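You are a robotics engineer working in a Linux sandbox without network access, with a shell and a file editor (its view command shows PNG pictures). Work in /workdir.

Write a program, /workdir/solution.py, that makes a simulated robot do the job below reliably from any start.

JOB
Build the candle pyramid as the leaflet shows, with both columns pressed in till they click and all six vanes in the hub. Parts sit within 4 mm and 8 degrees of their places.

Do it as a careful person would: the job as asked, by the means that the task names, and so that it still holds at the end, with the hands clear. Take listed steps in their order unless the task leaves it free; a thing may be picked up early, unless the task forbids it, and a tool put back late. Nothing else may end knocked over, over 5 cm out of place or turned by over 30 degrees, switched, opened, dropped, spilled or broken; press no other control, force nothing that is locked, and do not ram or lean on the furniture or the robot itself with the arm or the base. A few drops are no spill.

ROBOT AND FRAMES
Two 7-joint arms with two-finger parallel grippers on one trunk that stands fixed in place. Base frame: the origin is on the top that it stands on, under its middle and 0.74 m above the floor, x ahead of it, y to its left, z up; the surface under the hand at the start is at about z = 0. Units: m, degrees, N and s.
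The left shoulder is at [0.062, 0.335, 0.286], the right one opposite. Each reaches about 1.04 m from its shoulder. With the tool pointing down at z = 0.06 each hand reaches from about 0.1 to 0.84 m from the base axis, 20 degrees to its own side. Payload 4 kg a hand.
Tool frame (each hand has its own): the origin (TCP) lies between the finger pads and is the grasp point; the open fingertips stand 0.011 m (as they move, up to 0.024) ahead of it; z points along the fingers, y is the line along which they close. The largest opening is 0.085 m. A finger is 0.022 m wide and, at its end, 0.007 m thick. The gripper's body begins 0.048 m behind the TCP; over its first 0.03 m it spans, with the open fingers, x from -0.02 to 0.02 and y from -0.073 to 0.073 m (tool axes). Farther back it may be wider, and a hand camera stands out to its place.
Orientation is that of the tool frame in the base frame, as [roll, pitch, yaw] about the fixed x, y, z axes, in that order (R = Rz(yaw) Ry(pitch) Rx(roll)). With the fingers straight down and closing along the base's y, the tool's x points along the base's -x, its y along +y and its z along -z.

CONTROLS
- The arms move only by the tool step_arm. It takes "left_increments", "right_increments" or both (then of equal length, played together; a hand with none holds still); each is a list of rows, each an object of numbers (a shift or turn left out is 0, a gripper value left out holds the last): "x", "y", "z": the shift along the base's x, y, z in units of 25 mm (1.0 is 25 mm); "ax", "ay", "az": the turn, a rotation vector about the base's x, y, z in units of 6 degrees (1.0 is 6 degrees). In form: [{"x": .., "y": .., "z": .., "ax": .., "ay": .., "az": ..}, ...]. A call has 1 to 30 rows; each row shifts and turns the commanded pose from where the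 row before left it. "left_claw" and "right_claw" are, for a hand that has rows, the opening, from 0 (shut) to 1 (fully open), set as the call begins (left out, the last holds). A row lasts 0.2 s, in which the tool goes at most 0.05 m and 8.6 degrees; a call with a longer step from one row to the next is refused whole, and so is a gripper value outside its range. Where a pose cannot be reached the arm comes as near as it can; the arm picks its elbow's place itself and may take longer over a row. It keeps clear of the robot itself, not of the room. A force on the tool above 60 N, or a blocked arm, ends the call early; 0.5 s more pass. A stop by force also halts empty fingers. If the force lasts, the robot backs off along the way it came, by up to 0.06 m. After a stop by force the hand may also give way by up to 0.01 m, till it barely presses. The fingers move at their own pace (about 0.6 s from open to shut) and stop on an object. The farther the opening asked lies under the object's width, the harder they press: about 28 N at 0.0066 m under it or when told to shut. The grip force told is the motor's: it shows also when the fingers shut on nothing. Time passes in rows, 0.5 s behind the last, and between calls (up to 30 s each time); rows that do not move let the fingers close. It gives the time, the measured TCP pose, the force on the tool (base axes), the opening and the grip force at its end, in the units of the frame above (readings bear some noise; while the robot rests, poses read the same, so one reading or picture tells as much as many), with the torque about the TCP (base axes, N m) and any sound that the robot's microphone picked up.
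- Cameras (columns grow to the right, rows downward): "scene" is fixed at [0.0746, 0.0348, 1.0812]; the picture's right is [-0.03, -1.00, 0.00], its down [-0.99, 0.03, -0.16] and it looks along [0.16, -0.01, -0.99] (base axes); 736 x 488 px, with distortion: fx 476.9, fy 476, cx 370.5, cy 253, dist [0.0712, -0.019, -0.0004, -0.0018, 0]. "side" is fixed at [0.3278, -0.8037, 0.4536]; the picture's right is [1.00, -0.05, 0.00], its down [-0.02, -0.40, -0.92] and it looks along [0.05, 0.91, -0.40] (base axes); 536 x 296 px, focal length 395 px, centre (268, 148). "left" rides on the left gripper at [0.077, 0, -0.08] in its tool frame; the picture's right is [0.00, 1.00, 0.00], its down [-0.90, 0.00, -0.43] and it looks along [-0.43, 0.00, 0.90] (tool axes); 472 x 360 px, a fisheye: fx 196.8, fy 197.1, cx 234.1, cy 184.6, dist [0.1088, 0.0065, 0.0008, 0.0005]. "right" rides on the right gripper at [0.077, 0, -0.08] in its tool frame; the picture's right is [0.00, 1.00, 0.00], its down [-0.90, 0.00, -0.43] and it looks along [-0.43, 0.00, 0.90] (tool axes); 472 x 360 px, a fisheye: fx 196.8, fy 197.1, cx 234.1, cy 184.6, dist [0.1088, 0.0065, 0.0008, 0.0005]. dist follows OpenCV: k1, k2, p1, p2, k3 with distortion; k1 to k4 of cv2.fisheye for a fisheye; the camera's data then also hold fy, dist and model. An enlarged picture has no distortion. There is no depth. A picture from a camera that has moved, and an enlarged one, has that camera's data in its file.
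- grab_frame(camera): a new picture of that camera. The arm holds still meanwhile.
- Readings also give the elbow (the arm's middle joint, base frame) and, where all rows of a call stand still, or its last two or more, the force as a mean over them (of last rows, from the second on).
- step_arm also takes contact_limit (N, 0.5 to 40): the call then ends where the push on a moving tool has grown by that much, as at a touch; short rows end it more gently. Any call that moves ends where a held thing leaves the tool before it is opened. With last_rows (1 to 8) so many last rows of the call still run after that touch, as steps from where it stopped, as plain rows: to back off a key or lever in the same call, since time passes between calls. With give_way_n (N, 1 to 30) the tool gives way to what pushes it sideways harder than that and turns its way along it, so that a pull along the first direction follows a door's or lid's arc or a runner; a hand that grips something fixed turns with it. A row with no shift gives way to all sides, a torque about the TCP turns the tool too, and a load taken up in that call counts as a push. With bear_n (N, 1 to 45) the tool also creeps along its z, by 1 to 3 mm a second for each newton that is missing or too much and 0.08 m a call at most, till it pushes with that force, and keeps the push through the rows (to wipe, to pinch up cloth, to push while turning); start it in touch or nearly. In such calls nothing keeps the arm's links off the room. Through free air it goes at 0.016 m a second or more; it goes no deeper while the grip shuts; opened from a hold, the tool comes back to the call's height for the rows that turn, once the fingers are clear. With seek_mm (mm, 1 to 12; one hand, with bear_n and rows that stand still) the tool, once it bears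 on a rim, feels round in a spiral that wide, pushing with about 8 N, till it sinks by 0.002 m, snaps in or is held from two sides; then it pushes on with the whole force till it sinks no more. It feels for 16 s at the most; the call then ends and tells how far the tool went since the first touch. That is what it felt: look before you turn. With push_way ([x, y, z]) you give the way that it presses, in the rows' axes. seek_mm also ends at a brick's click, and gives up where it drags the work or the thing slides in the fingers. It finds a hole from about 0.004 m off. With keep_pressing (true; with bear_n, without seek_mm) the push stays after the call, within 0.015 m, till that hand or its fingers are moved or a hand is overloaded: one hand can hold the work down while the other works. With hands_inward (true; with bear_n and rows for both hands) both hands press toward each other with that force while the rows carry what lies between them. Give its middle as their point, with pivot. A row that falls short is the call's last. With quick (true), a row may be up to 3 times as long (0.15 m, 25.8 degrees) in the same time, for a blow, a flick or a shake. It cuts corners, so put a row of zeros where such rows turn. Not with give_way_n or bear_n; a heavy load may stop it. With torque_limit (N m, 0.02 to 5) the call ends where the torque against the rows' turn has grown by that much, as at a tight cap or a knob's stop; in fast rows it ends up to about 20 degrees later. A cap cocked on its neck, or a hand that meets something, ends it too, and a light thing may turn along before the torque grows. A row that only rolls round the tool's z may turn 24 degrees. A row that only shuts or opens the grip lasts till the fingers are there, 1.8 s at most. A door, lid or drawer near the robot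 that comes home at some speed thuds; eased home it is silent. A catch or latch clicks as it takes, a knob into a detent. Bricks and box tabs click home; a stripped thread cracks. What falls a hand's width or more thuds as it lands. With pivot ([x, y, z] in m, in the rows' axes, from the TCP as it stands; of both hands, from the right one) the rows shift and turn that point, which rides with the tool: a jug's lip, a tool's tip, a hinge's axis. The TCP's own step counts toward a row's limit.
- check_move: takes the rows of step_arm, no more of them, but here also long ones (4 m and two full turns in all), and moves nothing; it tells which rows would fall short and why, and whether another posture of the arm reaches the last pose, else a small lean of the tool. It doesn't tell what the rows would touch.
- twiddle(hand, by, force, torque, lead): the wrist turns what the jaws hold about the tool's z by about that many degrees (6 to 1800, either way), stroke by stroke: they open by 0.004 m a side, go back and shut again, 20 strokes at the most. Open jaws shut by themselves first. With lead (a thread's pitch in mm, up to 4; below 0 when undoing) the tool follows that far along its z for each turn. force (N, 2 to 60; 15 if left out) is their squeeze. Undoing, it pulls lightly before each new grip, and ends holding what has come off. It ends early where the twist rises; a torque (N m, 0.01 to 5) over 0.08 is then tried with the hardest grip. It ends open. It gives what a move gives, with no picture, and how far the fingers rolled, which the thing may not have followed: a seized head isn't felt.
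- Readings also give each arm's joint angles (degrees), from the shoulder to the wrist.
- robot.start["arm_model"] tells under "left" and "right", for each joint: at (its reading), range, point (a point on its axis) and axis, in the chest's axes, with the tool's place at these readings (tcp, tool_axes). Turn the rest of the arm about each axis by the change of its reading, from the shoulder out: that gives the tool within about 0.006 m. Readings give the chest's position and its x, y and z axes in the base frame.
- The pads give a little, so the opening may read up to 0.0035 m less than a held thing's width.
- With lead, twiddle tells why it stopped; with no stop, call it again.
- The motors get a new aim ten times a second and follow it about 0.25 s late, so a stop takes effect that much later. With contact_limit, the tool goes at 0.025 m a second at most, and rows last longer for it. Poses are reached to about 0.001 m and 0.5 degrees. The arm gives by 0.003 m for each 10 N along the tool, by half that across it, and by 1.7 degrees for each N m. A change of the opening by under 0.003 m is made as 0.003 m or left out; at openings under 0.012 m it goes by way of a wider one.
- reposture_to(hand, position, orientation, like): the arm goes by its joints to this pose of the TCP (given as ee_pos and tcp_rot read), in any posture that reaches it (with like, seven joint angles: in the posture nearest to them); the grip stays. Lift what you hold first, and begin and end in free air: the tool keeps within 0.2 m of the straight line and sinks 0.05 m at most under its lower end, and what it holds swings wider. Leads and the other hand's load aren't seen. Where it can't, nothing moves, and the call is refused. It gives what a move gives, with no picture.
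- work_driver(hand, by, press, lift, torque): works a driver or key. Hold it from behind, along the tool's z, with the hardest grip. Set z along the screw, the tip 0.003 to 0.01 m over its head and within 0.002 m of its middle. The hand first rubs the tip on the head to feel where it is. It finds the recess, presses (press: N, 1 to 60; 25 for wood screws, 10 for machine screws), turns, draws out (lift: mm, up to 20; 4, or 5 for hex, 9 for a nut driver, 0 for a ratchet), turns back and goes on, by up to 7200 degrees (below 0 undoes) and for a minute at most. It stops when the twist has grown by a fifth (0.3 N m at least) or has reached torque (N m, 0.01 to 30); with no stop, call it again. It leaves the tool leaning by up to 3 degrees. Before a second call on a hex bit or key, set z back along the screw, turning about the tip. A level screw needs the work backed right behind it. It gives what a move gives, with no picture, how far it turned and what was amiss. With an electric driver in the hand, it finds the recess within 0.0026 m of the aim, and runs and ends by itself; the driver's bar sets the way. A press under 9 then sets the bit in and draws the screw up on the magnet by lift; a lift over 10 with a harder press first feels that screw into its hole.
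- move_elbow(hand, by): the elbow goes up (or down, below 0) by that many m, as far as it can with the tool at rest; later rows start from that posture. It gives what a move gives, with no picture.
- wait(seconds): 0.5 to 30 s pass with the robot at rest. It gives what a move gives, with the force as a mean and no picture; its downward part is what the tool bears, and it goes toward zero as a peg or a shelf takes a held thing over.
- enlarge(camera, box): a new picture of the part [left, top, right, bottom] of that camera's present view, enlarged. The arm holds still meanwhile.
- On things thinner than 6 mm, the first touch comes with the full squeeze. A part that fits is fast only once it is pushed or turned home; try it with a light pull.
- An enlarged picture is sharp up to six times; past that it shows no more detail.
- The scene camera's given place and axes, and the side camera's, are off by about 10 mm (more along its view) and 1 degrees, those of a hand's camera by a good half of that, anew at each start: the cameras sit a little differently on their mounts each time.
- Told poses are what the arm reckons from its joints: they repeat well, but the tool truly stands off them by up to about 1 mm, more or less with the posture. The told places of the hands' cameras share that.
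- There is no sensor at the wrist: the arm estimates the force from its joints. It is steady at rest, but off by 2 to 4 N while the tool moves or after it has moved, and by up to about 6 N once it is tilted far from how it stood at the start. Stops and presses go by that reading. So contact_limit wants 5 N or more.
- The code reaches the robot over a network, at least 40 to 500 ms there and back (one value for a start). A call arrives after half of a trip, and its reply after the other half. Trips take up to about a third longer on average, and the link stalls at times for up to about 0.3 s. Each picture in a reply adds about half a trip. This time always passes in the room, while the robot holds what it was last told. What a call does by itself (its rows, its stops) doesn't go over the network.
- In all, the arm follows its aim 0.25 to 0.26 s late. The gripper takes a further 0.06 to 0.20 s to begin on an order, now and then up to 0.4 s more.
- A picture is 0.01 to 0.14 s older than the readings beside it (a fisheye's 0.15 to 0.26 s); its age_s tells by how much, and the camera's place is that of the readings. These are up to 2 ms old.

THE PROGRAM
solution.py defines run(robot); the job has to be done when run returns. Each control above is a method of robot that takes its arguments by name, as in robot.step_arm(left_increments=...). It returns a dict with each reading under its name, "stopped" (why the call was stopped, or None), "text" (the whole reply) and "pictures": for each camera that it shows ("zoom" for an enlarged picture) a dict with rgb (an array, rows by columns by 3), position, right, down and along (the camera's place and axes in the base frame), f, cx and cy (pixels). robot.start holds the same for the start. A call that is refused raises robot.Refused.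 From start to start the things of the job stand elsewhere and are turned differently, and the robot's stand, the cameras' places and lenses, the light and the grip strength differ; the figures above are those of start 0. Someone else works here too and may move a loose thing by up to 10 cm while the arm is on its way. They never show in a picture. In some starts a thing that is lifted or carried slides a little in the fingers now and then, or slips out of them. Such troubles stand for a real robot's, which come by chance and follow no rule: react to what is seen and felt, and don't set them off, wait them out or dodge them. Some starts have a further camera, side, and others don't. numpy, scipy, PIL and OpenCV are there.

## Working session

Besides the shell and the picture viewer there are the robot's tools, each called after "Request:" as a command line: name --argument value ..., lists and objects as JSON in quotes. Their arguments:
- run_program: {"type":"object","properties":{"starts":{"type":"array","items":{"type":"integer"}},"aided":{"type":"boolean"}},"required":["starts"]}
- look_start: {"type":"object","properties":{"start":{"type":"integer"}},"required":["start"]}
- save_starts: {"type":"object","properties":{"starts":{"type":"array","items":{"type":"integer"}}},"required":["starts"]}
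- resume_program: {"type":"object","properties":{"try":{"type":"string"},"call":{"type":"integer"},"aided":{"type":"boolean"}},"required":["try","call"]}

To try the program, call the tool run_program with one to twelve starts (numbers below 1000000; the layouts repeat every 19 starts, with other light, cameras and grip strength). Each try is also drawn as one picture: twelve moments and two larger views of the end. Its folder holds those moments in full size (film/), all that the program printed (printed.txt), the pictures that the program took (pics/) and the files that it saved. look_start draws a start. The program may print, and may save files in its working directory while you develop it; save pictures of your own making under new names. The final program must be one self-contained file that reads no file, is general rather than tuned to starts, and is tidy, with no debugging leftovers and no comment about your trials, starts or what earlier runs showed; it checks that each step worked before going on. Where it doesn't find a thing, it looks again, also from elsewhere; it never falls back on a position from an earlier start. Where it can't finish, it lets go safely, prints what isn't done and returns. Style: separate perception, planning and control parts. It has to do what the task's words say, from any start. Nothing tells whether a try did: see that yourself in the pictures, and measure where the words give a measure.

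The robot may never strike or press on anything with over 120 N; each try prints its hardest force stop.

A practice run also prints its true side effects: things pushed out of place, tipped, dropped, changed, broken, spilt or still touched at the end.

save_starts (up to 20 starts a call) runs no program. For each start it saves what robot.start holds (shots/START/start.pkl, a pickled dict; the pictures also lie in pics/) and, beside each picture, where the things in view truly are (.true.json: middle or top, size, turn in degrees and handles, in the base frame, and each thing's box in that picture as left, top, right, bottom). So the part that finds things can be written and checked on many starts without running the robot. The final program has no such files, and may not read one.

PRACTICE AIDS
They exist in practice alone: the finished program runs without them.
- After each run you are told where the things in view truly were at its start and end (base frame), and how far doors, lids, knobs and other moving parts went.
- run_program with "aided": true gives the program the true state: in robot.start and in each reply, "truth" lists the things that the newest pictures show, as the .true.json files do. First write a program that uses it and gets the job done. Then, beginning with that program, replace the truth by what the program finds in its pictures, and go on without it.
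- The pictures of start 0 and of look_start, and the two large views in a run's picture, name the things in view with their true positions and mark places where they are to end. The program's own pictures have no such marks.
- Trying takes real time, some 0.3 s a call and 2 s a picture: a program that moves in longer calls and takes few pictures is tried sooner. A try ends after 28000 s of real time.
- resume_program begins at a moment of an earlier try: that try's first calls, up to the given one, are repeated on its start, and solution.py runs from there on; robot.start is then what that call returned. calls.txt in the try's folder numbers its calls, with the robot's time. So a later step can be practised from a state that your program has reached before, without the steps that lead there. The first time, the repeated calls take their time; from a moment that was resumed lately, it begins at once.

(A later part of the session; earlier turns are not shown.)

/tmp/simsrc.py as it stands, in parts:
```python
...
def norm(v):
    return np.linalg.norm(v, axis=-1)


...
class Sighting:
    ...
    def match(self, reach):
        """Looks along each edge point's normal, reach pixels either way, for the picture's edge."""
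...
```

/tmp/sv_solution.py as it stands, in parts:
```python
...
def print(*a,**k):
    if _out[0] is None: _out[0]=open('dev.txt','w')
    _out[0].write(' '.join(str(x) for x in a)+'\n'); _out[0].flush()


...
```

```bash
cd /workdir && cat src/j_mover.py src/k_scout.py
```

```text
class Mover:
    """Brings the hands to poses by planned routes, and points their cameras.

    A load is what a hand holds, as points in its tool's frame. A claim is the tool poses that it is about to go to.
    """

    def __init__(self, rig, room):
        self.rig, self.room = rig, room
        self.loads, self.claims = {hand: None for hand in HANDS}, {hand: [] for hand in HANDS}
        self.failures = collections.Counter()

    def _cloud(self, hand, tool, joints):
        """An arm with its hand and load, as clouds."""
        load = self.loads[hand]
        return [(self.rig.arms[hand].balls(joints), Arm.GIRTHS + np.minimum(0.007 * np.arange(len(Arm.GIRTHS)), 0.02)),
                (carry(tool, gripper_shape(self.rig.opening(hand)).skin), 0.012),
                *([] if load is None else [(carry(tool, load), 0.005)])]

    def body(self, hand):
        """An arm where it is and where it is about to be, as clouds."""
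        rig, clouds = self.rig, []
        for tool in [rig.tool(hand), *self.claims[hand]]:
            path = rig.arms[hand].follow(rig.joints(hand), line(rig.tool(hand), tool))
            clouds += self._cloud(hand, tool, rig.joints(hand) if path is None else path[-1])
        return clouds

    def space(self, hand, but=(), alone=False):
        """What a hand has to keep clear of, leaving out some things; alone leaves out the other arm."""
        clouds = self.room.clouds(*but) + [arm.foot for arm in self.rig.arms.values()]
        clouds += [] if alone else self.body(other_hand(hand))
        return Space(self.rig.arms[hand], self.rig.joints(hand), clouds, self.room.limits())

    def planner(self, *but):
        return Planner({hand: self.space(hand, but, alone=True) for hand in HANDS}, self.failures)

    def _try_route(self, hand, stops, opening=0.0):
        space, alone, load = self.space(hand), self.space(hand, alone=True), self.loads[hand]
        span = max(self.rig.opening(hand), opening)
        if any(space.hand_gap(stop, span) < min(0.01, alone.hand_gap(stop, span)) for stop in stops):
            return False
        floor = 0.025 + max((t.corners[:, 2].max() for t in self.room.things if t.state == LOOSE), default=0)
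        route = space.route(stops, span, load, min(floor, 0.22))
        if route:
            self.rig.take_route(hand, route, 0.04 if load is None else 0.028)
        return bool(route)

    def go(self, hand, stops, opening=0.0):
        """Goes to the first stop, so that the others can be reached from there; whether there was a way.

        If there is none at first, the other arm makes way, and then this one starts anew from its own side.
        """
        if self._try_route(hand, stops, opening):
            return True
        posture, _ = self.space(hand, alone=True).posture(stops)
        if posture is None:
            return False
        wanted = [cloud for stop in stops for cloud in self._cloud(hand, stop, posture)]
        return any(self.park(*how) and self._try_route(hand, stops, opening) for how in ((other_hand(hand), wanted), (hand,)))

    def park(self, hand, wanted=()):
        """Takes a hand up and out to its own side, well clear of the other arm and of some clouds that it wants."""
        side, space = heading(self.rig.tool(hand)[:3, 0]), self.space(hand)
        later = Space(space.arm, space.joints, [*wanted, *self.body(other_hand(hand))], space.walls)
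        across = (0.16, 0.24, 0.12) if hand == "left" else (1.15, 1.05, 1.25)
        tools = [pose(self.room.spot(back, left, height), hand_turn(way)) for left in across
                 for back in (0.33, 0.42, 0.24) for height in (0.36, 0.48) for way in (side, 0, 180, 90, -90)]

        def rest_of_cost(tool):
            posture, cost = space.posture([tool])
            if posture is None or space.hand_gap(tool, WIDEST) < 0.025:
                return math.inf
            return cost + 3000 * (0.08 - later.hand_gap(tool, WIDEST) - later.arm_gap(posture))

        ways = cheapest_first(((0.1 * abs(wrap(heading(t[:3, 0]) - side)) + 100 * t[2, 3], t) for t in tools), rest_of_cost)
        return any(self._try_route(hand, [tool]) for _, tool in itertools.islice(ways, 0, 12, 2))

    def within_reach(self, hand):
        """A quick test of whether a hand can stand at a tool pose."""
        space, opening = self.space(hand), self.rig.opening(hand)
        return lambda tool: space.arm.postures(tool) is not None and space.hand_gap(tool, opening) > 0.025

    def aim(self, hand, target, views):
        """Points a camera at a target from the best that can be reached of some (heading, elevation, distance, cost).

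        The other arm makes way if it must, unless it holds something.
        """
        for _ in range(2):
            space, fits, failed = self.space(hand), self.within_reach(hand), []
            for _, tool in cheapest_first(((cost, view_pose(target, *view)) for *view, cost in views),
                                          lambda t: 0.7 * space.posture([t])[1] if fits(t) else math.inf):
                if len(failed) < 7 and all(norm(tool[:3, 3] - place) > 0.07 for place in failed):
                    if self._try_route(hand, [tool]):
                        return True
                    failed.append(tool[:3, 3])
            if self.loads[other_hand(hand)] is not None or not self.park(other_hand(hand)):
                break
        return False


# ======================================================================================================================
# Control 2: taking pictures to keep track of the things
# ======================================================================================================================

BOARDS = ("base", "holder", "rack")
OVERVIEWS = (("left", 0.25, 90), ("right", 0.85, -90), ("left", 0.35, 0), ("right", 0.78, 0), ("left", 0.5, 170),
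             ("right", 0.65, -170))
ROUND_VIEWS = (("left", 115, 22), ("right", -115, 22), ("left", 55, 45), ("right", -55, 45))


class Scout:
    """Finds the things, and measures them from close by."""

    def __init__(self, rig, room, mover):
        self.rig, self.room, self.mover, self.mats = rig, room, mover, {}

    def _overview(self, turned_by):
        """Pictures of the whole work top from both hands."""
        pictures = []
        for hand, from_left, side in OVERVIEWS:
            if self.mover.aim(hand, self.room.spot(0.42, from_left), views_about(side + turned_by, 74, 0.46)):
                pictures += [self.rig.picture(hand, [x, y, x + 150, y + 125]) for x in (90, 228) for y in (0, 110)]
        if {picture.hand for picture in pictures} != set(HANDS):
            raise Setback("the cameras found no view of the work top")
        return pictures

    def _views_of(self, place, radius, views):
        """Pictures of what lies round a place, from some (hand, heading, elevation, distance)."""
        pictures = []
        for hand, *view in views:
            if norm((self.rig.tool(other_hand(hand))[:3, 3] - place) * [1, 1, 0.5]) < 0.2:
                self.mover.park(other_hand(hand))
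            if self.mover.aim(hand, place, views_about(*view)):
                pictures.append(self.rig.picture_of(hand, place[None], radius))
        return pictures

    def _bounds(self):
        return self.room.spot(0.79, 1.25), self.room.spot(-0.03, -0.04)

    def first_survey(self, turned_by):
        """Finds the boards, calibrates the cameras on them, and then finds the parts, the walls and the clutter."""
        rig, room, pictures = self.rig, self.room, self._overview(turned_by)
        self.mats = {hand: mat_colour([p for p in pictures if p.hand == hand]) for hand in HANDS}
        volume = Volume(pictures, self.mats, *self._bounds(), top=0.025)
        guesses = {kind: proposals[0][1] for kind in BOARDS if (proposals := volume.propose(kind, 3))}
        close = "base" in guesses and self._views_of(guesses["base"][:3, 3], 0.15, [
            (hand, side + turned_by, 55, 0.44) for hand, side in (("right", -110), ("right", -10), ("left", 110), ("left", 10))])
        if not close:
            raise Setback("the base wasn't seen")
        pictures += close
        for views_of_base in (close[-1:], close):
            boards = [examine(kind, guess, views_of_base if kind == "base" else pictures, self.mats, (), (14, 14, 0.2),
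                              (0.1, 0.1, 5)) for kind, guess in guesses.items()]
            lenses, offsets, support = calibrate(pictures, boards)
            guesses = {board.kind: board.pose for board in boards}
        if support < 0.6:
            raise Setback("the cameras couldn't be calibrated")
        rig.lenses, rig.offsets = {hand: lens.value for hand, lens in lenses.items()}, offsets
        for board in boards:
            if board.score > 0.5:
                room.enter(board)
        volume = Volume(pictures, self.mats, *self._bounds())
        self._find_lost(volume, pictures)
        room.walls = walls_round(volume.mat())
        feet = [(MAST, np.eye(4)), *((PILLAR, pose(arm.shoulder * [1, 1, 0])) for arm in rig.arms.values())]
        room.clutter = volume.clutter(room.blockers() + feet, room.walls)

    def _find_lost(self, volume, pictures):
        room = self.room
        wanted = collections.Counter(thing.kind for thing in room.lost)
        for found in find_parts(volume, pictures, self.mats, wanted, room.things, room.lost):
            room.sweep(room.enter(found))

    def _update(self, pictures, low, high):
        """Checks the loose things in a box against some pictures, and looks there for the lost ones."""
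        room = self.room
        for thing in (t for t in room.things if t.state == LOOSE):
            if (low[:2] < thing.middle[:2]).all() and (thing.middle[:2] < high[:2]).all():
                seen = examine(thing.kind, thing.pose, pictures, self.mats, room.blockers(thing), (3, 3, 1), 2, spun=True)
                if seen.score > 0.5:
                    room.move(thing, polish(seen, pictures, self.mats, room.blockers(thing)).pose)
                elif seen.score > 0:
                    room.lose(thing)
        self._find_lost(Volume(pictures, self.mats, low, high), pictures)

    def survey(self, turned_by=0.0):
        self._update(self._overview(turned_by), *self._bounds())

    def search(self, place, turned_by=0.0):
        """Looks for lost things round a place on the top."""
        place = place * [1, 1, 0]
        hand = min(HANDS, key=lambda h: abs(norm(self.rig.arms[h].shoulder[:2] - place[:2]) - 0.35))
        pictures = self._views_of(place, 0.17, [(hand, side + turned_by, 66, 0.42) for side in (-120, 0, 120)])
        if len(pictures) > 1:
            self._update(pictures, place - 0.16, place + 0.16)

    def confirm(self, hand, part):
        """Measures a part anew from a hand that hovers over it; whether it was there.

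        A part that has been missed before, and then found there again, needn't show as well.
        """
        shape, picture = part.shape, self.rig.picture_of(hand, part.corners, 0.012, shift=(0.2, 0.2, 5))
        place = Unknown(part.pose @ pose(shape.middle), (2, 2, 0.7), (1.5, 1.5, 6))
        sighting = Sighting(picture, shape, [place, pose(-shape.middle)], self.room.blockers(part))
        part.score = fit([sighting], [place, picture.wobble], 0.01) * min(1.0, 0.5 + colour_support([sighting], self.mats))
        if part.score < max(0.4, 0.65 - 0.13 * part.misses):
            part.misses += 1
            return False
        self.room.move(part, place.value @ pose(-shape.middle))
        return True

    def watch(self, hand, part, stage, used=()):
        """Puts the free hand's camera where it sees how a part meets its seat; whether that could be done.

        It keeps away from the places of the eyes that have been used.
        """
        rig, watcher, mouths = self.rig, other_hand(hand), stage.mouths()
        shown = [(thing.shape, thing.pose) for thing in (part, *stage.guides)]
        scene = mouths, rig.camera(hand)[:3, 3], used, shown, self.room.blockers(part, *stage.guides) + rig.cover(watcher)[1:]
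        views, present = watch_views(self.mover.within_reach(watcher), *scene), carry(inverse(rig.camera(watcher)), mouths.mean(0))
        if views and norm(present) < 0.36 and angle_between(present, turn(X, 16) @ Z) < 14:
            if watch_cost(rig.camera(watcher)[:3, 3], *scene) < 25 + min(view[3] for view in views):
                return True
        return self.mover.aim(watcher, mouths.mean(0), views)

    def measure(self, part, chain, stage, places, hands, reach):
        """Fits a part, placed by a chain, together with its seat to new pictures; the first hand is the one that works.

        Gives the support of the part, of the seat's guides, and of these with all that carries them.
        """
        points = np.vstack([stage.mouths(), carry(part.pose, MOUTHS.get(part.kind, np.zeros((1, 3))) * MM)])
        pictures = [self.rig.picture_of(hand, points, 0.03, shift=shift, twist=twist)
                    for hand, shift, twist in zip(hands, (0.3, 0.8), (0.05, 0.15))]
        own = [Sighting(picture, part.shape, chain, self.room.blockers(part)) for picture in pictures]
        unknowns = [link for link in chain if isinstance(link, Unknown)]
        supports = places.fit(self.room, stage.guides, pictures, reach, own, unknowns, part)
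        return support_of(own), *supports

    def inspect(self, seats, turned_by=0.0):
        """Looks at the pyramid from all round, and books in some seats just the parts that are seen in them."""
        room, (base,) = self.room, self.room.all("base")
        pictures = self._views_of(carry(base.pose, 0.11 * Z), 0.135, [
            (hand, side + turned_by, elevation, 0.36) for hand, side, elevation in ROUND_VIEWS])
        if len(pictures) < 2:
            raise Setback("the cameras found no views of the pyramid")
        if Places([base]).fit(room, [base], pictures, 0.008)[0] < SEEN:
            room.lose(base)
            raise Setback("the pyramid isn't where it was")
        for carrier in (thing for thing in room.all("turntable", "hub") if thing.state == FITTED):
            riders = [thing for thing in room.things if thing.carrier is carrier and thing.kind != "hub"]
            angle = best_turn(carrier, riders, pictures, room.blockers(carrier, *riders))
            room.move(carrier, carrier.pose @ spin(angle))
            Places([carrier]).fit(room, [carrier], pictures, 0.002)
        for seat in seats:
            if all(guide is base or guide.state == FITTED for guide in seat.stages[0].guides):
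                self._inspect_seat(seat, pictures)

    def _inspect_seat(self, seat, pictures):
        room, booked = self.room, seat.part
        near = [part for part in room.all(*seat.kinds) if part.state == LOST
                or part.state == LOOSE and norm(part.pose[:3, 3] - seat.pose[:3, 3]) < 0.015]
        for part in [booked] if booked else sorted(near, key=lambda p: p.state == LOST):
            place = Unknown(part.pose if booked else seat.nearest(seat.pose if part.pose is None else part.pose), 2, (3, 3, 4))
            sightings = [Sighting(picture, part.shape, [place], room.blockers(part)) for picture in pictures]
            part.score = fit(sightings, [place], 0.003) * min(1.0, 0.4 + colour_support(sightings, self.mats))
            height = seat.height_of(place.value)
            if sum(len(s.points) for s in sightings) < 40:
                return
            if height is not None and part.score > (0.3 if booked else 0.55):
                room.move(part, place.value)
                seat.book(part)
                seat.pushes_due = int(height > 2.2 * MM or (part.kind == "column" and not booked))
                return
        if booked:
            room.lose(booked)
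```

```bash
cd /workdir && cat src/l_fitter.py src/m_job.py
```

```text
# ======================================================================================================================
# Control 3: taking a part and fitting it
# ======================================================================================================================

class Fitter:
    """One hand's work with one part, as a plan has it. The grip is the part's pose in the tool's frame.

    A push is how far the arm aims past where the part stops it; it gives about 2.5 N for each millimetre.
    """

    GENTLE_PUSH, FIRM_PUSHES, HARD_PUSHES = 0.003, (0.004, 0.008), (0.008, 0.013, 0.018)

    def __init__(self, scout, plan):
        self.rig, self.room, self.mover, self.scout = scout.rig, scout.room, scout.mover, scout
        self.plan, self.hand, self.part, self.grip = plan, plan.hand, plan.part, plan.grip
        self.origin, self.watchers, self.places, self.clicks = None, [plan.hand], Places([]), self.rig.clicks

    @property
    def tool(self):
        return self.rig.tool(self.hand)

    @property
    def holds(self):
        return abs(self.rig.opening(self.hand) - self.plan.grasp.width) < 0.0042

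    @property
    def clicked(self):
        return self.rig.clicks > self.clicks

    def _follow(self):
        """Keeps the part's pose with the hand, as long as it is in the fingers."""
        self.room.move(self.part, self.tool @ self.grip)
        if not self.holds:
            raise Setback(f"the {self.part.kind} isn't in the fingers")
        self.mover.loads[self.hand] = carry(self.grip, thinned(self.part.shape.skin, 0.003))

    def _approach(self, opening, twist=0.0):
        """Hovers over the part in a posture that can twist it, looks at it again and brings the fingers just short of it."""
        rig, hand, part, plan = self.rig, self.hand, self.part, self.plan
        path = pick_path(part, part.pose @ plan.tool)
        if not self.mover.go(hand, [path[0], *twist_path(part, plan.tool, twist)], opening):
            raise Setback(f"the {hand} hand found no way to the {part.kind}")
        rig.set_fingers(hand, opening)
        for _ in range(3):
            if not self.scout.confirm(hand, part):
                if part.state == FITTED:
                    break
                self.room.lose(part)
                raise Setback(f"the {part.kind} isn't where it was")
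            planned, path = path, pick_path(part, part.pose @ plan.tool)
            rig.settle(hand, path[0], within=2 * MM)
            if norm(planned[-1][:3, 3] - path[-1][:3, 3]) < 0.003:
                break
        if all(rig.glide(hand, [path[2]], 0.005, contact_limit=limit) for limit in (9, 12)):
            rig.glide(hand, [path[0]], 0.01)
            if part.state == LOOSE:
                self.room.lose(part)
            raise Setback(f"the fingers met something on their way to the {part.kind}")
        return path

    def _grasp(self, twist=0.0):
        path = self._approach(self.plan.opening, twist)
        self.rig.settle(self.hand, path[-1], 0.003, 0.8 * MM)
        self.rig.set_fingers(self.hand, 0)

    def twist(self, angle):
        """Turns a part that can spin in its seat."""
        rig, hand, part = self.rig, self.hand, self.part
        self._grasp(angle)
        if self.holds:
            rig.glide(hand, [part.pose @ spin(angle) @ inverse(part.pose) @ rig.aims[hand]], 0.012)
            self.room.move(part, part.pose @ spin(angle))
        self._draw_off()

    def pick(self):
        self._grasp()
        if not self.holds:
            self.let_go()
            raise Setback(f"the fingers missed the {self.part.kind}")
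        self.part.state, self.part.unreached, self.origin = HELD, 0, self.tool @ self.grip
        self._follow()
        self.rig.glide(self.hand, [shifted(self.tool, 0.03 * Z)], 0.006)
        self._follow()

    def _measure(self, stage, reach):
        """Measures how the part lies in the fingers and where its seat is; gives the supports as Scout.measure does."""
        self._follow()
        pads = pose((fingertip(self.plan.grasp.width) - 0.006) * Z)
        slip = Unknown(pads, (2, 0.3, 2), (3 if self.part.kind in SPINS else 1, 5, 1.5))
        chain = [self.tool, slip, inverse(pads) @ self.grip]
        supports = self.scout.measure(self.part, chain, stage, self.places, self.watchers, reach)
        if supports[0] > SEEN:
            self.grip = slip.value @ inverse(pads) @ self.grip
        self._follow()
        return supports

    def _tool_at(self, stage, height):
        """The tool's pose when the part stands that high over its seat."""
        return stage.nearest(self.part.pose) @ pose(height * Z) @ inverse(self.grip)

    def _lookout(self, stage):
        return lookout(self.part.kind, self._tool_at(stage, stage.depth + 0.07))

    def _height(self, stage):
        """How high the held part stands over its seat."""
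        self._follow()
        return carry(inverse(stage.pose), self.part.pose[:3, 3])[2]

    def bring(self, seats):
        """Takes the held part over the best of some seats, and gives that seat; None if it can't be taken there."""
        hand, planner = self.hand, self.mover.planner()
        landings = planner.ranked(hand, planner.landings(seats, self.grip, self.plan.grasp.release))
        for _, (seat, goal) in itertools.islice(landings, 0, 9, 2):
            path = seat_path(seat, goal, self.grip)
            if self.mover.go(hand, [lookout(self.part.kind, path[0]), path[0], path[-1]]):
                return seat
        return None

    def _watch(self, stage, used=()):
        hand = self.hand
        self.watchers = [hand, other_hand(hand)][:1 + self.scout.watch(hand, self.part, stage, used)]
        self.mover.claims[hand] = []

    def _line_up(self, stage, used):
        """Brings the part just over the mouth of its seat, by what both cameras see; whether they saw it well."""
        rig, hand = self.rig, self.hand
        rig.settle(hand, self._tool_at(stage, stage.depth + 0.012), within=2 * MM)
        self._follow()
        self.mover.claims[hand] = [self._tool_at(stage, 0), self._lookout(stage)]
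        self._watch(stage, used)
        for look, reach in enumerate((0.006, 0.002, 0.002, 0.002)):
            if min(self._measure(stage, reach)) < SEEN:
                return False
            goal = self._tool_at(stage, stage.depth + 0.003)
            miss = goal[:3, 3] - rig.aims[hand][:3, 3]
            rig.settle(hand, goal, 0.004, 1.5 * MM)
            if look and norm(miss[:2]) < 0.9 * MM:
                break
        return True

    def _enter(self, stage):
        """Dips the part into the mouth of its seat; where that fails, looks from elsewhere, and later tries beside it."""
        rig, hand, used, unseen = self.rig, self.hand, [], 0
        for aside in (*np.zeros((3, 3)), *ring(1.2 * MM, 5)[[0, 2, 4, 1, 3]]):
            if self._line_up(stage, used[:2]):
                over, under = (shifted(self._tool_at(stage, stage.depth + height), aside) for height in (0.002, -0.0035))
                rig.glide(hand, [over], 0.002)
                rig.press(hand, under)
                if self._height(stage) < stage.depth - 1.5 * MM:
                    return
                rig.glide(hand, [shifted(over, 0.01 * Z)], 0.004)
            elif (unseen := unseen + 1) == 3:
                raise Setback(f"the {self.part.kind} and its seat weren't seen well")
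            used.append(rig.camera(other_hand(hand))[:3, 3])
            if not stage.firm:
                self._look_down(stage)
        raise Setback(f"the {self.part.kind} didn't go in")

    def _look_down(self, stage):
        """Measures part and seat afresh from well above."""
        self.rig.settle(self.hand, self._lookout(stage), within=2 * MM)
        self.places = Places(stage.guides)
        if not any(self._measure(stage, reach)[2] > SEEN for reach in (0.012, 0.003)):
            raise Setback("the pyramid isn't where it was")

    def _sink(self, stage, push):
        """Aims straight down, past the seat by some push; how far the part has stayed over it."""
        self.rig.press(self.hand, shifted(self.rig.aims[self.hand], -(self._height(stage) + push) * stage.pose[:3, 2]))
        return self._height(stage)

    def insert(self, seat):
        """Puts the part in, a little at a time so that it can't be forced, and presses it home."""
        self._follow()
        self._look_down(seat.stages[0])
        for stage in seat.stages:
            self._enter(stage)
            while (height := self._height(stage)) > 0.002:
                if self._sink(stage, min(0.0, 0.004 - height)) > height - 0.8 * MM:
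                    break
        self._sink(seat, self.GENTLE_PUSH - max(0.0, self._height(seat) - 0.002))
        for push in self.HARD_PUSHES if self.plan.grasp is PIN_GRASP and self._height(seat) < 0.005 else ():
            if not self.clicked:
                self._sink(seat, push - self._height(seat))

    def push_home(self):
        """Presses with shut fingers on a part that is in its seat but not home, harder each time."""
        rig, hand, part, seat = self.rig, self.hand, self.part, self.part.seat
        path = self._approach(0.0)
        rig.settle(hand, backed(path[-1], 0.002), 0.003)
        home = (seat.nearest(part.pose) @ self.plan.tool)[2, 3]
        for push in self.HARD_PUSHES if part.kind in ("column", "knob", "hub") else self.FIRM_PUSHES:
            rig.press(hand, shifted(rig.aims[hand], -(min(self.tool[2, 3] - home, 0.003) + push) * Z))
            if self.clicked or (part.kind != "column" and self.tool[2, 3] < home + 0.3 * MM):
                break
        rig.glide(hand, [path[0]], 0.008)
        if self.clicked:
            self.room.move(part, seat.nearest(part.pose))
        self._watch(seat)

    def set_down(self, spot):
        """Lowers the part onto the mat."""
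        self._follow()
        self._measure(spot, 0.008)
        self.rig.settle(self.hand, self._tool_at(spot, 0) @ pose(self.tool[2, :3] * 0.012), within=2 * MM)
        self.rig.glide(self.hand, [self._tool_at(spot, 0)], 0.002, contact_limit=8)

    def _draw_off(self):
        """Opens the fingers and draws them up till they are clear of the part."""
        rig, hand = self.rig, self.hand
        rig.set_fingers(hand, max(self.plan.grasp.release, rig.opening(hand) + 0.004))
        tips = carry(self.tool, gripper_shape(rig.opening(hand)).corners)[:, 2].min()
        rig.glide(hand, [shifted(self.tool, max(0.01, self.part.corners[:, 2].max() + 0.02 - tips) * Z)], 0.008)

    def let_go(self):
        self.mover.loads[self.hand], self.part.state = None, LOOSE if self.holds else LOST
        self._draw_off()

    def check(self, seat):
        """Looks whether the part sits in its seat, books it there if it does, and gives its height over the seat."""
        part, place = self.part, Unknown(self.part.pose, 1.5, (3, 3, 4))
        support, *_ = self.scout.measure(part, [place], seat, Places(seat.guides), self.watchers, 0.004)
        height = seat.height_of(place.value)
        if support < SEEN or height is None:
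            self.room.lose(part)
            raise Setback(f"the {part.kind} wasn't seen in its seat")
        self.room.move(part, place.value)
        seat.book(part)
        return height

    def back_out(self):
        """Frees the hand after a setback: what it still holds goes onto a clearing, or back where it was."""
        rig, hand, part = self.rig, self.hand, self.part
        self.mover.claims[hand] = []
        if part.state != HELD:
            return
        try:
            if rig.opening(hand) > 0.002:
                self.plan.grasp = replace(self.plan.grasp, width=rig.opening(hand))
                self._follow()
                planner = self.mover.planner()
                spots = [spot for rest in STEADY_RESTS[part.kind] for spot in planner.spots(part.kind, rest, planner.sites)]
                spot = self.bring(spots) or self.bring([Spot(part.kind, self.origin)])
                if spot:
                    self.set_down(spot)
                else:
                    rig.glide(hand, [shifted(self.tool, -part.corners[:, 2].min() * Z)], 0.004, contact_limit=6)
        finally:
            self.room.move(part, self.tool @ self.grip)
            self.let_go()
            self.room.lose(part)


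# ======================================================================================================================
# The job
# ======================================================================================================================

class Job:
    """Goes through the leaflet's steps, and sees to it that a setback is made good."""

    PATIENCE, MOST_ROUNDS = 10, 120
    TURNS = (0, 30, -30, 15, -15, 45, -45)

    def __init__(self, robot):
        self.rig = Rig(robot)
        self.room = Room(find_walls(robot.start["pictures"]["scene"]))
        self.mover = Mover(self.rig, self.room)
        self.scout = Scout(self.rig, self.room, self.mover)
        self.steps, self.turns = leaflet_steps(self.room), itertools.cycle(self.TURNS)
        self.seats = [seat for seats in self.steps for seat in seats]
        self.sought, self.doubtful, self.inspected_at = set(), False, None

    def open_seats(self):
        """The empty seats of the first step that has any."""
        return next(filter(None, ([seat for seat in seats if seat.part is None] for seats in self.steps)), [])

    @contextlib.contextmanager
    def working(self, plan):
        """A fitter for a plan; after a setback its hand is freed, and the plan is liked less."""
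        fitter, part = Fitter(self.scout, plan), plan.part
        tried = [part, (part, plan.hand), (part, plan.hand, plan.grasp)]
        try:
            yield fitter
        except Setback:
            self.mover.failures.update(tried)
            part.unreached += fitter.origin is None
            self.doubtful |= norm(fitter.tool[:2, 3] - self.seats[0].carrier.pose[:2, 3]) < 0.13
            self.sought.discard(part)
            fitter.back_out()
            raise

    def choose(self, seats, ways=(Planner.transfer, Planner.shift, Planner.rescue)):
        """A plan for one of the parts that belong in some seats: to fit it, or else to put it down better.

        Lying parts need more room and go first, and before all the vanes that the wheel is going to overhang.
        """
        def distance(part):
            return norm(part.pose[:2, 3] - seats[0].carrier.pose[:2, 3])

        parts = [part for part in self.room.all(*seats[0].kinds) if part.state == LOOSE]
        parts.sort(key=lambda part: (self.mover.failures[part] // 2, lean(part.pose) < 20, distance(part)))
        urgent = [part for part in parts if part.kind == "vane" and distance(part) < 0.24 and self.mover.failures[part] < 2]
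        planner = functools.cache(self.mover.planner)
        plans = (way(planner(part), part, seats) for group in (urgent, parts) for way in ways for part in group
                 if way is not Planner.transfer or part.unreached < 3)
        return next(filter(None, plans), None)

    def present(self, seats):
        """Turns the turntable till one of some seats on it stands well clear of both columns; gives that seat."""
        turntable, options = seats[0].carrier, []
        home, columns = turntable.pose, heading(turntable.carrier.pose[:3, 0])
        for side in (columns + 90, columns - 90):
            angle, seat = min(((wrap(side - heading(s.pose[:3, 3] - home[:3, 3])), s) for s in seats), key=lambda e: abs(e[0]))
            angle *= abs(angle) > 12
            self.room.move(turntable, home @ spin(angle))
            plan = self.choose([seat], [Planner.transfer])
            self.room.move(turntable, home)
            options.append(((plan.cost if plan else 1000) + 25 * bool(angle) + 0.1 * abs(angle), angle, seat))
        _, angle, seat = min(options, key=lambda option: option[0])
        plan = angle and self.mover.planner(turntable).touch(turntable, SHAFT_GRASP, angle)
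        if plan:
            with self.working(plan) as fitter:
                fitter.twist(angle)
        return seat

    def fit_one(self, seats):
        """Brings a part to one of some seats, or to where it can be taken better."""
        if "tree" in seats[0].kinds:
            seats = [self.present(seats)]
        plan = self.choose(seats)
        if plan is None:
            self.sought.clear()
            for part in self.room.kit:
                part.unreached = 0
            self.scout.survey(next(self.turns))
            raise Setback(f"no {' or '.join(seats[0].kinds)} could be taken")
        with self.working(plan) as fitter:
            fitter.pick()
            seat = fitter.bring([plan.seat] if isinstance(plan.seat, Spot) else seats)
            if seat is None:
                raise Setback(f"the {plan.part.kind} can't be brought to its place as it is held")
            if isinstance(seat, Spot):
                fitter.set_down(seat)
                fitter.let_go()
                self.scout.search(plan.part.middle)
            else:
                fitter.insert(seat)
                fitter.let_go()
                proud = fitter.check(seat) > 1.3 * MM
                seat.pushes_due = 2 * (not fitter.clicked if plan.part.kind == "column" else proud)

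    def push_home(self, seat):
        seat.pushes_due -= 1
        part = seat.part
        plan = part.kind in THUMBS and self.mover.planner(part).touch(part, THUMBS[part.kind])
        if plan:
            with self.working(plan) as fitter:
                fitter.push_home()
                if fitter.check(seat) < 2 * MM and (fitter.clicked or part.kind != "column"):
                    seat.pushes_due = 0

    def seek(self):
        """Looks for the things that are newly lost: where they were last, and then all over the top."""
        new, turned_by = [thing for thing in self.room.lost if thing not in self.sought], next(self.turns)
        self.sought.update(new)
        for thing in new:
            if thing.state == LOST and thing.pose is not None:
                self.scout.search(thing.middle, turned_by)
        if any(thing.state == LOST for thing in new):
            self.scout.survey(turned_by)
        self.sought.intersection_update(self.room.lost)

    def advance(self):
        """Does the next thing that is to be done; whether all is done.

        The pyramid is inspected after a setback near it, before the bar shuts it, and at the end.
        """
        seats, (base,) = self.open_seats(), self.room.all("base")
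        milestone = "end" if not seats else "bar" if "bar" in seats[0].kinds else None
        proud = [seat for seat in self.seats if seat.part and seat.pushes_due]
        if base.state == LOST:
            self.sought.discard(base)
            self.seek()
            if base.state == LOST:
                raise Setback("the base wasn't found")
        elif self.doubtful or (milestone and not proud and self.inspected_at != milestone):
            self.scout.inspect(self.seats, next(self.turns) / 2)
            self.doubtful, self.inspected_at = False, milestone
        elif not self.sought.issuperset(self.room.lost):
            self.seek()
        elif proud:
            self.push_home(proud[0])
        elif seats:
            self.inspected_at = None if milestone != "bar" else milestone
            self.fit_one(seats)
        else:
            return True
        return False

    def build(self):
        """Works till all is done, or till too many setbacks come in a row."""
        surveyed, setbacks, most_fitted = False, 0, 0
        for _ in range(self.MOST_ROUNDS):
            try:
                if not surveyed:
                    self.scout.first_survey(next(self.turns))
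                    surveyed = True
                elif self.advance():
                    return
            except Setback as setback:
                print(f"Setback: {setback}.")
                setbacks += 1
            fitted = sum(seat.part is not None for seat in self.seats)
            if fitted > most_fitted:
                setbacks, most_fitted = 0, fitted
            if setbacks >= self.PATIENCE:
                return

    def finish(self):
        """Takes both hands away, and tells what isn't done."""
        for hand in HANDS:
            with contextlib.suppress(Setback):
                self.mover.park(hand)
        missing = collections.Counter(" or ".join(seat.kinds) for seat in self.seats if seat.part is None)
        print("Not fitted: " + ", ".join(f"{count} {kind}" for kind, count in missing.items()) if missing
              else "The pyramid is built.")


def run(robot):
    job = Job(robot)
    job.build()
    job.finish()
```

```bash
cd /workdir && cat dev/ed.py dev/build.py dev/devbase.py dev/trace.py dev/sim.py dev/simall.sh dev/sm.py; ls runs | tail -30; df -h . | tail -1
```

```text
def path(f): return '/workdir/'+(f if '/' in f else f'src/{f}.py')
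def sub(f,a,b):
    f=path(f); s=open(f).read(); assert s.count(a)==1,(f,s.count(a),a); open(f,'w').write(s.replace(a,b))
def cut(f,a,b,new):
    """replace from the start of a up to (not including) b"""
    f=path(f); s=open(f).read(); i=s.index(a); j=s.index(b,i) if b else len(s); open(f,'w').write(s[:i]+new+s[j:])
import sys,glob
src=''.join(open(f).read() for f in sorted(glob.glob('/workdir/src/*.py')))
for f in sys.argv[1:]: src+='\n\n'+open('/workdir/dev/'+f).read()
compile(src,'s','exec'); open('/workdir/solution.py','w').write(src); print(len(src.split('\n')),'lines')
import pickle, time, json, traceback
np.set_printoptions(precision=3,suppress=True,linewidth=220)
LOG=[]; CALLS=[0]
_call=Rig.call
def call(self,name,**a):
    CALLS[0]+=1
    r=_call(self,name,**a)
    ex=[l for l in r['text'].split('\n') if l and not l.startswith(('left_','right_','t:','chest','left joints','right joints','stops so far','head pan'))]
    if name!='enlarge' and (ex or r['stopped']): print('  >> call',CALLS[0],name,'t=%.0f'%self.readings['t'],r['stopped'],ex)
    if name=='enlarge':
        p=dict(r['pictures']['zoom']); p['rgb']=cv2.imencode('.png',p['rgb'])[1]
        p.update(hand=a['camera'],box=a['box'],T={h:self.tool(h) for h in HANDS},q={h:self.joints(h) for h in HANDS},opening={h:self.opening(h) for h in HANDS},t=self.readings['t'],call=CALLS[0],lens=self.lenses[a['camera']],offsets=dict(self.offsets),tag=TAG[0])
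        LOG.append(p)
    return r
Rig.call=call
TAG=['']
def dd(a,b): return (difference(a,b)*[1e3,1e3,1e3,57.3,57.3,57.3]).round(2)
_out=[None]
def print(*a,**k):
    if _out[0] is None: _out[0]=open('dev.txt','w')
    _out[0].write(' '.join(str(x) for x in a)+'\n'); _out[0].flush()
import copy, os
def mm(v): return (np.asarray(v)*1e3).round(1)
def wrapm(cls,name,after=None,before=None):
    f=getattr(cls,name)
    def g(self,*a,**k):
        c=before(self,*a,**k) if before else None
        r=f(self,*a,**k)
        if after: after(self,r,c,*a,**k)
        return r
    setattr(cls,name,g)
VERB=[2]
def T(rig): return 't%.0f c%d'%(rig.readings['t'],CALLS[0])
CPU=[0]
def a_plan(s,r,c,scout,p):
    print('\nPLAN',T(s.rig),p.part.kind,mm(p.part.middle),'lean %.0f'%lean(p.part.pose),p.hand,type(p.seat).__name__,'cost %.0f/%.0f'%(p.grasp.cost,p.cost),'tilt %.0f side %.0f'%(180-lean(p.part.pose@p.tool),heading((p.part.pose@p.tool)[:3,0])),'cpu %.0f'%time.process_time())
wrapm(Fitter,'__init__',a_plan)
wrapm(Scout,'confirm',lambda s,r,c,h,p:print(' confirm %.2f'%p.score,mm(p.middle-c[0]),'%.1f'%np.degrees(norm(difference(c[1],p.pose)[3:])),'pic',len(LOG)-1),lambda s,h,p:(TAG.__setitem__(0,'confirm'),p.middle,p.pose)[1:])
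def a_meas(s,r,c,part,chain,stage,places,hands,reach):
    P=through(chain)
    print(' meas',''.join(h[0] for h in hands),'sup %.2f %.2f %.2f'%r,'part',dd(c[0],P).round(1),'guide',dd(c[1],stage.pose).round(1),'off',mm(P[:3,3]-stage.pose[:3,3]),'%.1f'%np.degrees(norm(difference(stage.nearest(P),P)[3:])),'pic',len(LOG)-len(hands))
    G=Places.under(stage.guides)
    for p in LOG[-len(hands):]: p['shown']=[(part.kind,P)]+[(g.kind,g.pose) for g in G]; p['others']=[(t.kind,t.pose) for t in s.room.things if t is not part and t not in G]; p['before']=c[0]
wrapm(Scout,'measure',a_meas,lambda s,part,chain,stage,*a:(TAG.__setitem__(0,'meas'),through(chain),stage.pose)[1:])
def a_insp(s,r,c,seats,*a):
    print('INSPECT',T(s.rig),'pics',c,'..',len(LOG)-1,'cpu %.0f'%time.process_time())
    for p in LOG[c:]: p['shown']=[(t.kind,t.pose) for t in s.room.things if t.lineage[0].kind=='base']; p['others']=[(t.kind,t.pose) for t in s.room.things if t.lineage[0].kind!='base']
    for q in seats:
        if q.part: print('   ',q.part.kind,dd(q.nearest(q.part.pose),q.part.pose).round(1),'%.2f'%q.part.score,q.pushes_due or '')
wrapm(Scout,'inspect',a_insp,lambda s,*a:(TAG.__setitem__(0,'inspect'),len(LOG))[1])
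wrapm(Room,'lose',None,lambda s,t:print(' LOSE',t.kind,t.state,mm(t.middle)))
def a_watch(s,r,c,hand,part,stage,*a):
    d=s.rig.camera(other_hand(hand))[:3,3]-stage.mouths().mean(0); print(' watch',r,T(s.rig),'side %.0f (own %.0f) elev %.0f dist %.2f cpu %.1f'%(heading(d),heading(s.rig.tool(hand)[:3,0]),90-angle_between(d,Z),norm(d),time.process_time()-c))
wrapm(Scout,'watch',a_watch,lambda s,*a:time.process_time())
wrapm(Fitter,'pick',lambda s,r,c:print(' picked',T(s.rig),'opening',mm(s.rig.opening(s.hand))))
def a_press(s,r,c,hand,goal): print('  press',T(s),'asked',mm(goal[2,3]-c[2,3]),'got',mm(s.tool(hand)[:3,3]-c[:3,3]),'F',s.force(hand))
wrapm(Rig,'press',a_press,lambda s,hand,goal:s.tool(hand))
wrapm(Fitter,'_enter',lambda s,r,c,st:print(' entered',T(s.rig),'off',mm(s.part.pose[:3,3]-st.pose[:3,3])))
wrapm(Fitter,'insert',lambda s,r,c,st:print(' inserted',T(s.rig),'clicked',s.clicked,'off',mm(s.part.pose[:3,3]-st.pose[:3,3]),'F',s.rig.force(s.hand)))
wrapm(Mover,'park',lambda s,r,c,h,*a:print(' park',h,r,T(s.rig)))
def a_glide(s,r,c,hand,stops,step=.04,*a,**k):
    if VERB[0]>2 and stops and step<.02: print('    glide',mm(stops[-1][:3,3]-c[:3,3]),'miss',mm(s.tool(hand)[:3,3]-stops[-1][:3,3]),'%.2f'%np.degrees(norm(difference(stops[-1],s.tool(hand))[3:])),'F',s.force(hand))
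wrapm(Rig,'glide',a_glide,lambda s,hand,*a,**k:s.tool(hand))
def a_survey(s,r,c,*a):
    print('SURVEY',T(s.rig),'lost',[t.kind for t in s.room.kit if t.state==LOST],' '.join('%s%.0f'%(t.kind[:2],100*t.score) for t in s.room.things),'cpu %.0f'%time.process_time())
for n in('first_survey','survey','search'): wrapm(Scout,n,a_survey,lambda s,*a:TAG.__setitem__(0,'survey'))
def state(job):
    """the world model, for resuming"""
    pack=lambda t:None if t is None else job.room.kit.index(t)
    return dict(kit=[(t.pose,t.score,t.state,None) for t in job.room.kit],walls=job.room.walls,clutter=job.room.clutter,lenses=job.rig.lenses,offsets=job.rig.offsets,mats=job.scout.mats,seats=[[pack(s.part) for s in g] for g in job.steps],readings={k:v for k,v in job.rig.readings.items() if k!='pictures'},call=CALLS[0])
def restore(job,S):
    kit=job.room.kit
    for t,(p,sc,st,c) in zip(kit,S['kit']): t.pose,t.score,t.state=p,sc,st
    job.room.walls,job.room.clutter,job.rig.lenses,job.rig.offsets,job.scout.mats=S['walls'],S['clutter'],S['lenses'],S['offsets'],S['mats']
    for g,ps in zip(job.steps,S['seats']):
        for s,p in zip(g,ps):
            if p is not None: s.book(kit[p])
    CALLS[0]=S['call']; job.rig.aims={h:job.rig.tool(h) for h in HANDS}
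def b_fit(s,*a):
    os.makedirs('st',exist_ok=True); S=state(s); S['clutter']=S['clutter'].astype(np.float32); pickle.dump(S,open('st/%d.pkl'%CALLS[0],'wb')); flush()
def flush():
    os.makedirs('lg',exist_ok=True)
    for i,p in enumerate(LOG):
        if p is not None: pickle.dump(p,open('lg/%d.pkl'%i,'wb')); LOG[i]=None
wrapm(Job,'advance',None,b_fit)
RESUME=None
if os.path.exists('/workdir/dev/resume.txt'): RESUME=open('/workdir/dev/resume.txt').read().split()
_run=run
def run(robot):
    t0=time.time()
    try:
        if RESUME:
            S=pickle.load(open(f'/workdir/runs/{RESUME[0]}/st/{RESUME[1]}.pkl','rb')); robot.start={**S['readings'],**robot.start}
            globals()['find_walls']=lambda d:S['walls']; robot.start['pictures']={'scene':None}
            Scout.first_survey=lambda s,*a:None
            _init=Job.__init__
            def init(s,r): _init(s,r); restore(s,S)
            Job.__init__=init
        _run(robot)
    except Exception: print(traceback.format_exc())
    flush(); print('END real %.0f cpu %.0f calls %d'%(time.time()-t0,time.process_time(),CALLS[0]))
"""offline kinematic stand-in: python3 sim.py RUN CALL  (perception is taken as perfect)"""
import os,sys; os.environ['OPENBLAS_NUM_THREADS']='1'
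import pickle,glob,time,traceback
src=''.join(open(f).read() for f in sorted(glob.glob('/workdir/src/*.py')))
open('/tmp/simsrc.py','w').write(src); exec(compile(src,'/tmp/simsrc.py','exec'))
np.set_printoptions(precision=3,suppress=True,linewidth=220)
LOG=[None]*4; CALLS=[0]; TAG=['']
def dd(a,b): return (difference(a,b)*[1e3,1e3,1e3,57.3,57.3,57.3]).round(2)
WIDTH={}
class Fake:
    class Refused(Exception): pass
    def __init__(s,S):
        s.start=dict(S['readings']); s.start['pictures']={'scene':None}
        s.r={k:v for k,v in s.start.items() if k not in('pictures','arm_model')}; s.r['text']=''; s.r['stopped']=None
        s.arm={h:Arm(s.start['arm_model'][h],np.array(s.start['chest position'])) for h in HANDS}
    def set(s,h,q,T):
        s.r[h+'_joint angles']=q; s.r[h+'_ee_pos']=T[:3,3]; s.r[h+'_tcp_rot']=Rotation.from_matrix(T[:3,:3]).as_euler('xyz',degrees=True)
    def step_arm(s,**a):
        CALLS[0]+=1; s.r['text']=''
        for h in HANDS:
            if h+'_increments' in a:
                T=pose(s.r[h+'_ee_pos'],Rotation.from_euler('xyz',s.r[h+'_tcp_rot'],degrees=True).as_matrix()); Ts=[]
                for r in a[h+'_increments']:
                    N=pose(T[:3,3]+.025*np.array([r.get(k,0) for k in 'xyz']),Rotation.from_rotvec([6*r.get(k,0) for k in('ax','ay','az')],degrees=True).as_matrix()@T[:3,:3]); Ts+=line(T,N); T=N; s.r['t']+=.2
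                q=s.arm[h].follow(np.array(s.r[h+'_joint angles']),Ts)
                if q is None: print('  !! cannot follow',h,np.round(s.r[h+'_joint angles'])); s.r['t']+=.7; return dict(s.r,stopped='blocked')
                s.set(h,q[-1],T)
                if h+'_claw' in a: s.r[h+'_opening']=a[h+'_claw']*.085 or WIDTH[h]
        s.r['t']+=.7; return dict(s.r)
    def reposture_to(s,hand,position,orientation,like):
        CALLS[0]+=1; s.r['t']+=1+np.abs(np.array(like)-s.r[hand+'_joint angles']).max()/20; s.set(hand,np.array(like),s.arm[hand].tool(np.array(like))); return dict(s.r)
Scout.confirm=lambda s,h,p:True
Scout.measure=lambda s,*a:(1.,1.,1.)
for n in('first_survey','survey','search','inspect'): setattr(Scout,n,lambda s,*a:None)
def sink(s,stage,push):
    s.rig.press(s.hand,shifted(s.rig.aims[s.hand],-(s._height(stage)+min(push,0))*stage.pose[:3,2])); s.rig.clicks+=push>.004; return s._height(stage)
Fitter._sink=sink
_fi=Fitter.__init__
def fi(s,scout,plan): _fi(s,scout,plan); WIDTH[plan.hand]=plan.grasp.width
Fitter.__init__=fi
t=open('/workdir/dev/trace.py').read()
t=t[:t.index('def b_fit')]
t='\n'.join(l for l in t.split('\n') if not l.startswith(("wrapm(Scout,'confirm'","wrapm(Scout,'measure'","wrapm(Scout,'inspect'","wrapm(Rig,'press'","wrapm(Fitter,'_enter'","wrapm(Fitter,'insert'","wrapm(Fitter,'pick'","for n in('first_s")))
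exec(t)
def make(run,call=None):
    fs=sorted(glob.glob(f'/workdir/runs/{run}*/st/*.pkl'),key=lambda f:int(os.path.basename(f)[:-4]))
    S=pickle.load(open(fs[0] if call is None else [f for f in fs if f.endswith(f'/{call}.pkl')][0],'rb'))
    globals()['find_walls']=lambda d:S['walls']
    job=Job(Fake(S)); restore(job,S); job.rig.aims={h:job.rig.tool(h) for h in HANDS}; return job
if __name__=='__main__':
    d='/workdir/runs/sim_'+sys.argv[1].replace('sim_','')+'/st'; os.makedirs(d,exist_ok=True)
    wrapm(Job,'advance',None,lambda s:pickle.dump(state(s),open(d+'/%d.pkl'%CALLS[0],'wb')))
    Job.PATIENCE=3; job=make(*sys.argv[1:]); job.build(); job.finish(); print('END t %.0f cpu %.0f'%(job.rig.readings['t'],time.process_time()))
#!/bin/bash
# simall.sh RUN...: offline builds, two at a time
mkdir -p /tmp/so; cd /workdir/dev
printf '%s\n' "$@" | xargs -P2 -I{} sh -c 'mkdir -p /tmp/so/{}; python3 -u sim.py {} > /tmp/so/{}/dev.txt 2>&1'
"""sm.py RUNPREFIX: condensed traces"""
import sys,glob,re
for d in sorted(glob.glob(sys.argv[1]+'*' if '/' in sys.argv[1] else f'/workdir/runs/{sys.argv[1]}*'),key=lambda d:int(d.split('start')[1])):
    try: L=open(d+'/dev.txt').read().split('\n')
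    except FileNotFoundError: continue
    out=[]; dips=0; cur=None
    for l in L:
        if l.startswith('PLAN'):
            w=l.split(); kind=w[3]; typ=re.search(r'(left|right) (\w+)',l); t={'Seat':'','BarSeat':'','Spot':'>','NoneType':'!'}[typ[2]]
            out.append(f'{t}{kind[:3]}{typ[1][0].upper()}'); cur=w[2]; dips=0
        elif l.startswith(' watch'): dips+=1
        elif l.startswith(' inserted') and dips>1+out[-1].startswith('bar'): out[-1]+=f'*{dips}'
        elif l.startswith('Setback'): out.append(f'\n   [{cur} {l[9:100]}]')
        elif l.startswith('SURVEY'): m=re.search(r'c(\d+) lost \[(.*?)\]',l); out.append(f"S{m[1]}({m[2].replace(chr(39),'').replace(' ','')})")
        elif l.startswith('INSPECT'): out.append('I'+l.split()[2][1:])
        elif l.startswith('  >> call') and 'snap' not in l and not re.search(r"None \['head pan[^']*'\]$",l): out.append('{'+re.sub(r'\s+',' ',l[10:])[:110]+'}')
        elif l.startswith(' LOSE') and 'fitted' in l: out.append('UNBOOK-'+l.split()[1])
        elif l.startswith(('The pyr','Not fitted','END')) or 'Error' in l: out.append('\n   '+l[:150])
    s=' '.join(out); s=re.sub(r'(\n   \[\w+ (no \w.*?taken\.)\] S\d+\([a-z,]*\) ){3,}',r'\n   [many: \2] ',s)
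    print(d.split('/')[-1]+':',s)
018_start28
018_start29
018_start30
018_start31
018_start32
018_start33
018_start34
018_start35
018_start36
018_start37
sim_014_start0
sim_016_start0
sim_017_start19
sim_017_start20
sim_017_start21
sim_017_start22
sim_017_start23
sim_017_start24
sim_017_start25
sim_017_start26
sim_018_start27
sim_018_start28
sim_018_start29
sim_018_start30
sim_018_start31
sim_018_start32
sim_018_start33
sim_018_start35
sim_018_start36
sim_018_start37
/dev/vda        252G  4.6G   77G   6% /
```

```bash
cd /workdir && python3 - <<'E'
import re,glob,collections,numpy as np
S=collections.defaultdict(list)
for f in glob.glob('runs/017*/dev.txt')+glob.glob('runs/016*/dev.txt'):
    k=None
    for l in open(f):
        if l.startswith('PLAN'): k=l.split()[3]
        m=re.match(r' meas (\w+) sup (\S+) (\S+) (\S+) part \[(.*?)\]',l)
        if m: S[k,len(m[1])].append([float(m[2]),float(m[3]),float(m[4]),*np.abs(np.array(m[5].split(),float))])
for k,v in sorted(S.items()):
    v=np.array(v); print(k,len(v),'part',np.percentile(v[:,0],[3,15,50]).round(2),'guide',np.percentile(v[:,1],[3,15,50]).round(2),'shift',np.percentile(np.linalg.norm(v[:,3:6],axis=1),[50,90,100]).round(1),'turn',np.percentile(np.linalg.norm(v[:,6:9],axis=1),[50,90,100]).round(1))
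E
```

```text
('bar', 1) 6 part [0.87 0.87 0.9 ] guide [0.68 0.78 0.9 ] shift [0.9 1.5 2. ] turn [0.5 0.8 0.9]
('bar', 2) 30 part [0.82 0.87 0.92] guide [0.74 0.8  0.86] shift [0.3 0.6 1.1] turn [0.2 0.8 1.6]
('candle', 1) 24 part [0.73 0.89 0.98] guide [0.77 0.79 0.82] shift [1.  1.5 3. ] turn [0.9 1.4 3. ]
('candle', 2) 74 part [0.75 0.84 0.9 ] guide [0.6  0.7  0.75] shift [0.4 0.9 2.6] turn [0.5 1.  3.6]
('column', 1) 18 part [0.82 0.86 0.9 ] guide [0.39 0.58 0.76] shift [2.2 2.6 3.1] turn [0.6 0.9 1.1]
('column', 2) 74 part [0.67 0.69 0.73] guide [0.05 0.38 0.71] shift [0.6 1.6 2.7] turn [0.3 0.7 1.6]
('hub', 1) 7 part [0.71 0.74 0.75] guide [0.67 0.89 0.93] shift [0.4 1.  1.4] turn [0.7 1.1 1.1]
('hub', 2) 21 part [0.46 0.64 0.72] guide [0.77 0.83 0.93] shift [0.4 0.9 2. ] turn [0.3 0.6 0.6]
('knob', 1) 16 part [0.85 0.93 0.98] guide [0.   0.7  0.86] shift [0.4 0.9 1.8] turn [1.  1.9 2.2]
('knob', 2) 49 part [0.82 0.88 0.93] guide [0.63 0.69 0.74] shift [0.6 3.2 5.3] turn [1.2 2.4 3.7]
('toadstool', 1) 7 part [0.79 0.82 0.87] guide [0.91 0.94 0.96] shift [0.7 1.4 1.8] turn [1.2 1.8 2.4]
('toadstool', 2) 23 part [0.68 0.74 0.83] guide [0.69 0.71 0.77] shift [0.5 1.1 1.3] turn [0.5 1.6 2.6]
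('tree', 1) 13 part [0.89 0.91 0.92] guide [0.89 0.93 0.95] shift [1.1 1.4 1.4] turn [0.7 1.  1. ]
('tree', 2) 39 part [0.64 0.76 0.83] guide [0.69 0.74 0.8 ] shift [0.6 1.1 1.6] turn [0.4 1.8 2.7]
('turntable', 1) 7 part [0.74 0.76 0.77] guide [0.77 0.78 0.81] shift [1.1 3.1 3.2] turn [0.2 0.8 0.9]
('turntable', 2) 21 part [0.66 0.75 0.8 ] guide [0.58 0.69 0.73] shift [0.5 1.8 1.9] turn [0.2 0.4 1.3]
('vane', 1) 33 part [0.45 0.67 0.76] guide [0.69 0.73 0.78] shift [0.8 1.5 6.6] turn [2.  3.8 4.9]
('vane', 2) 104 part [0.31 0.54 0.72] guide [0.59 0.64 0.72] shift [0.8 1.9 9.6] turn [1.8 5.1 7.6]
```

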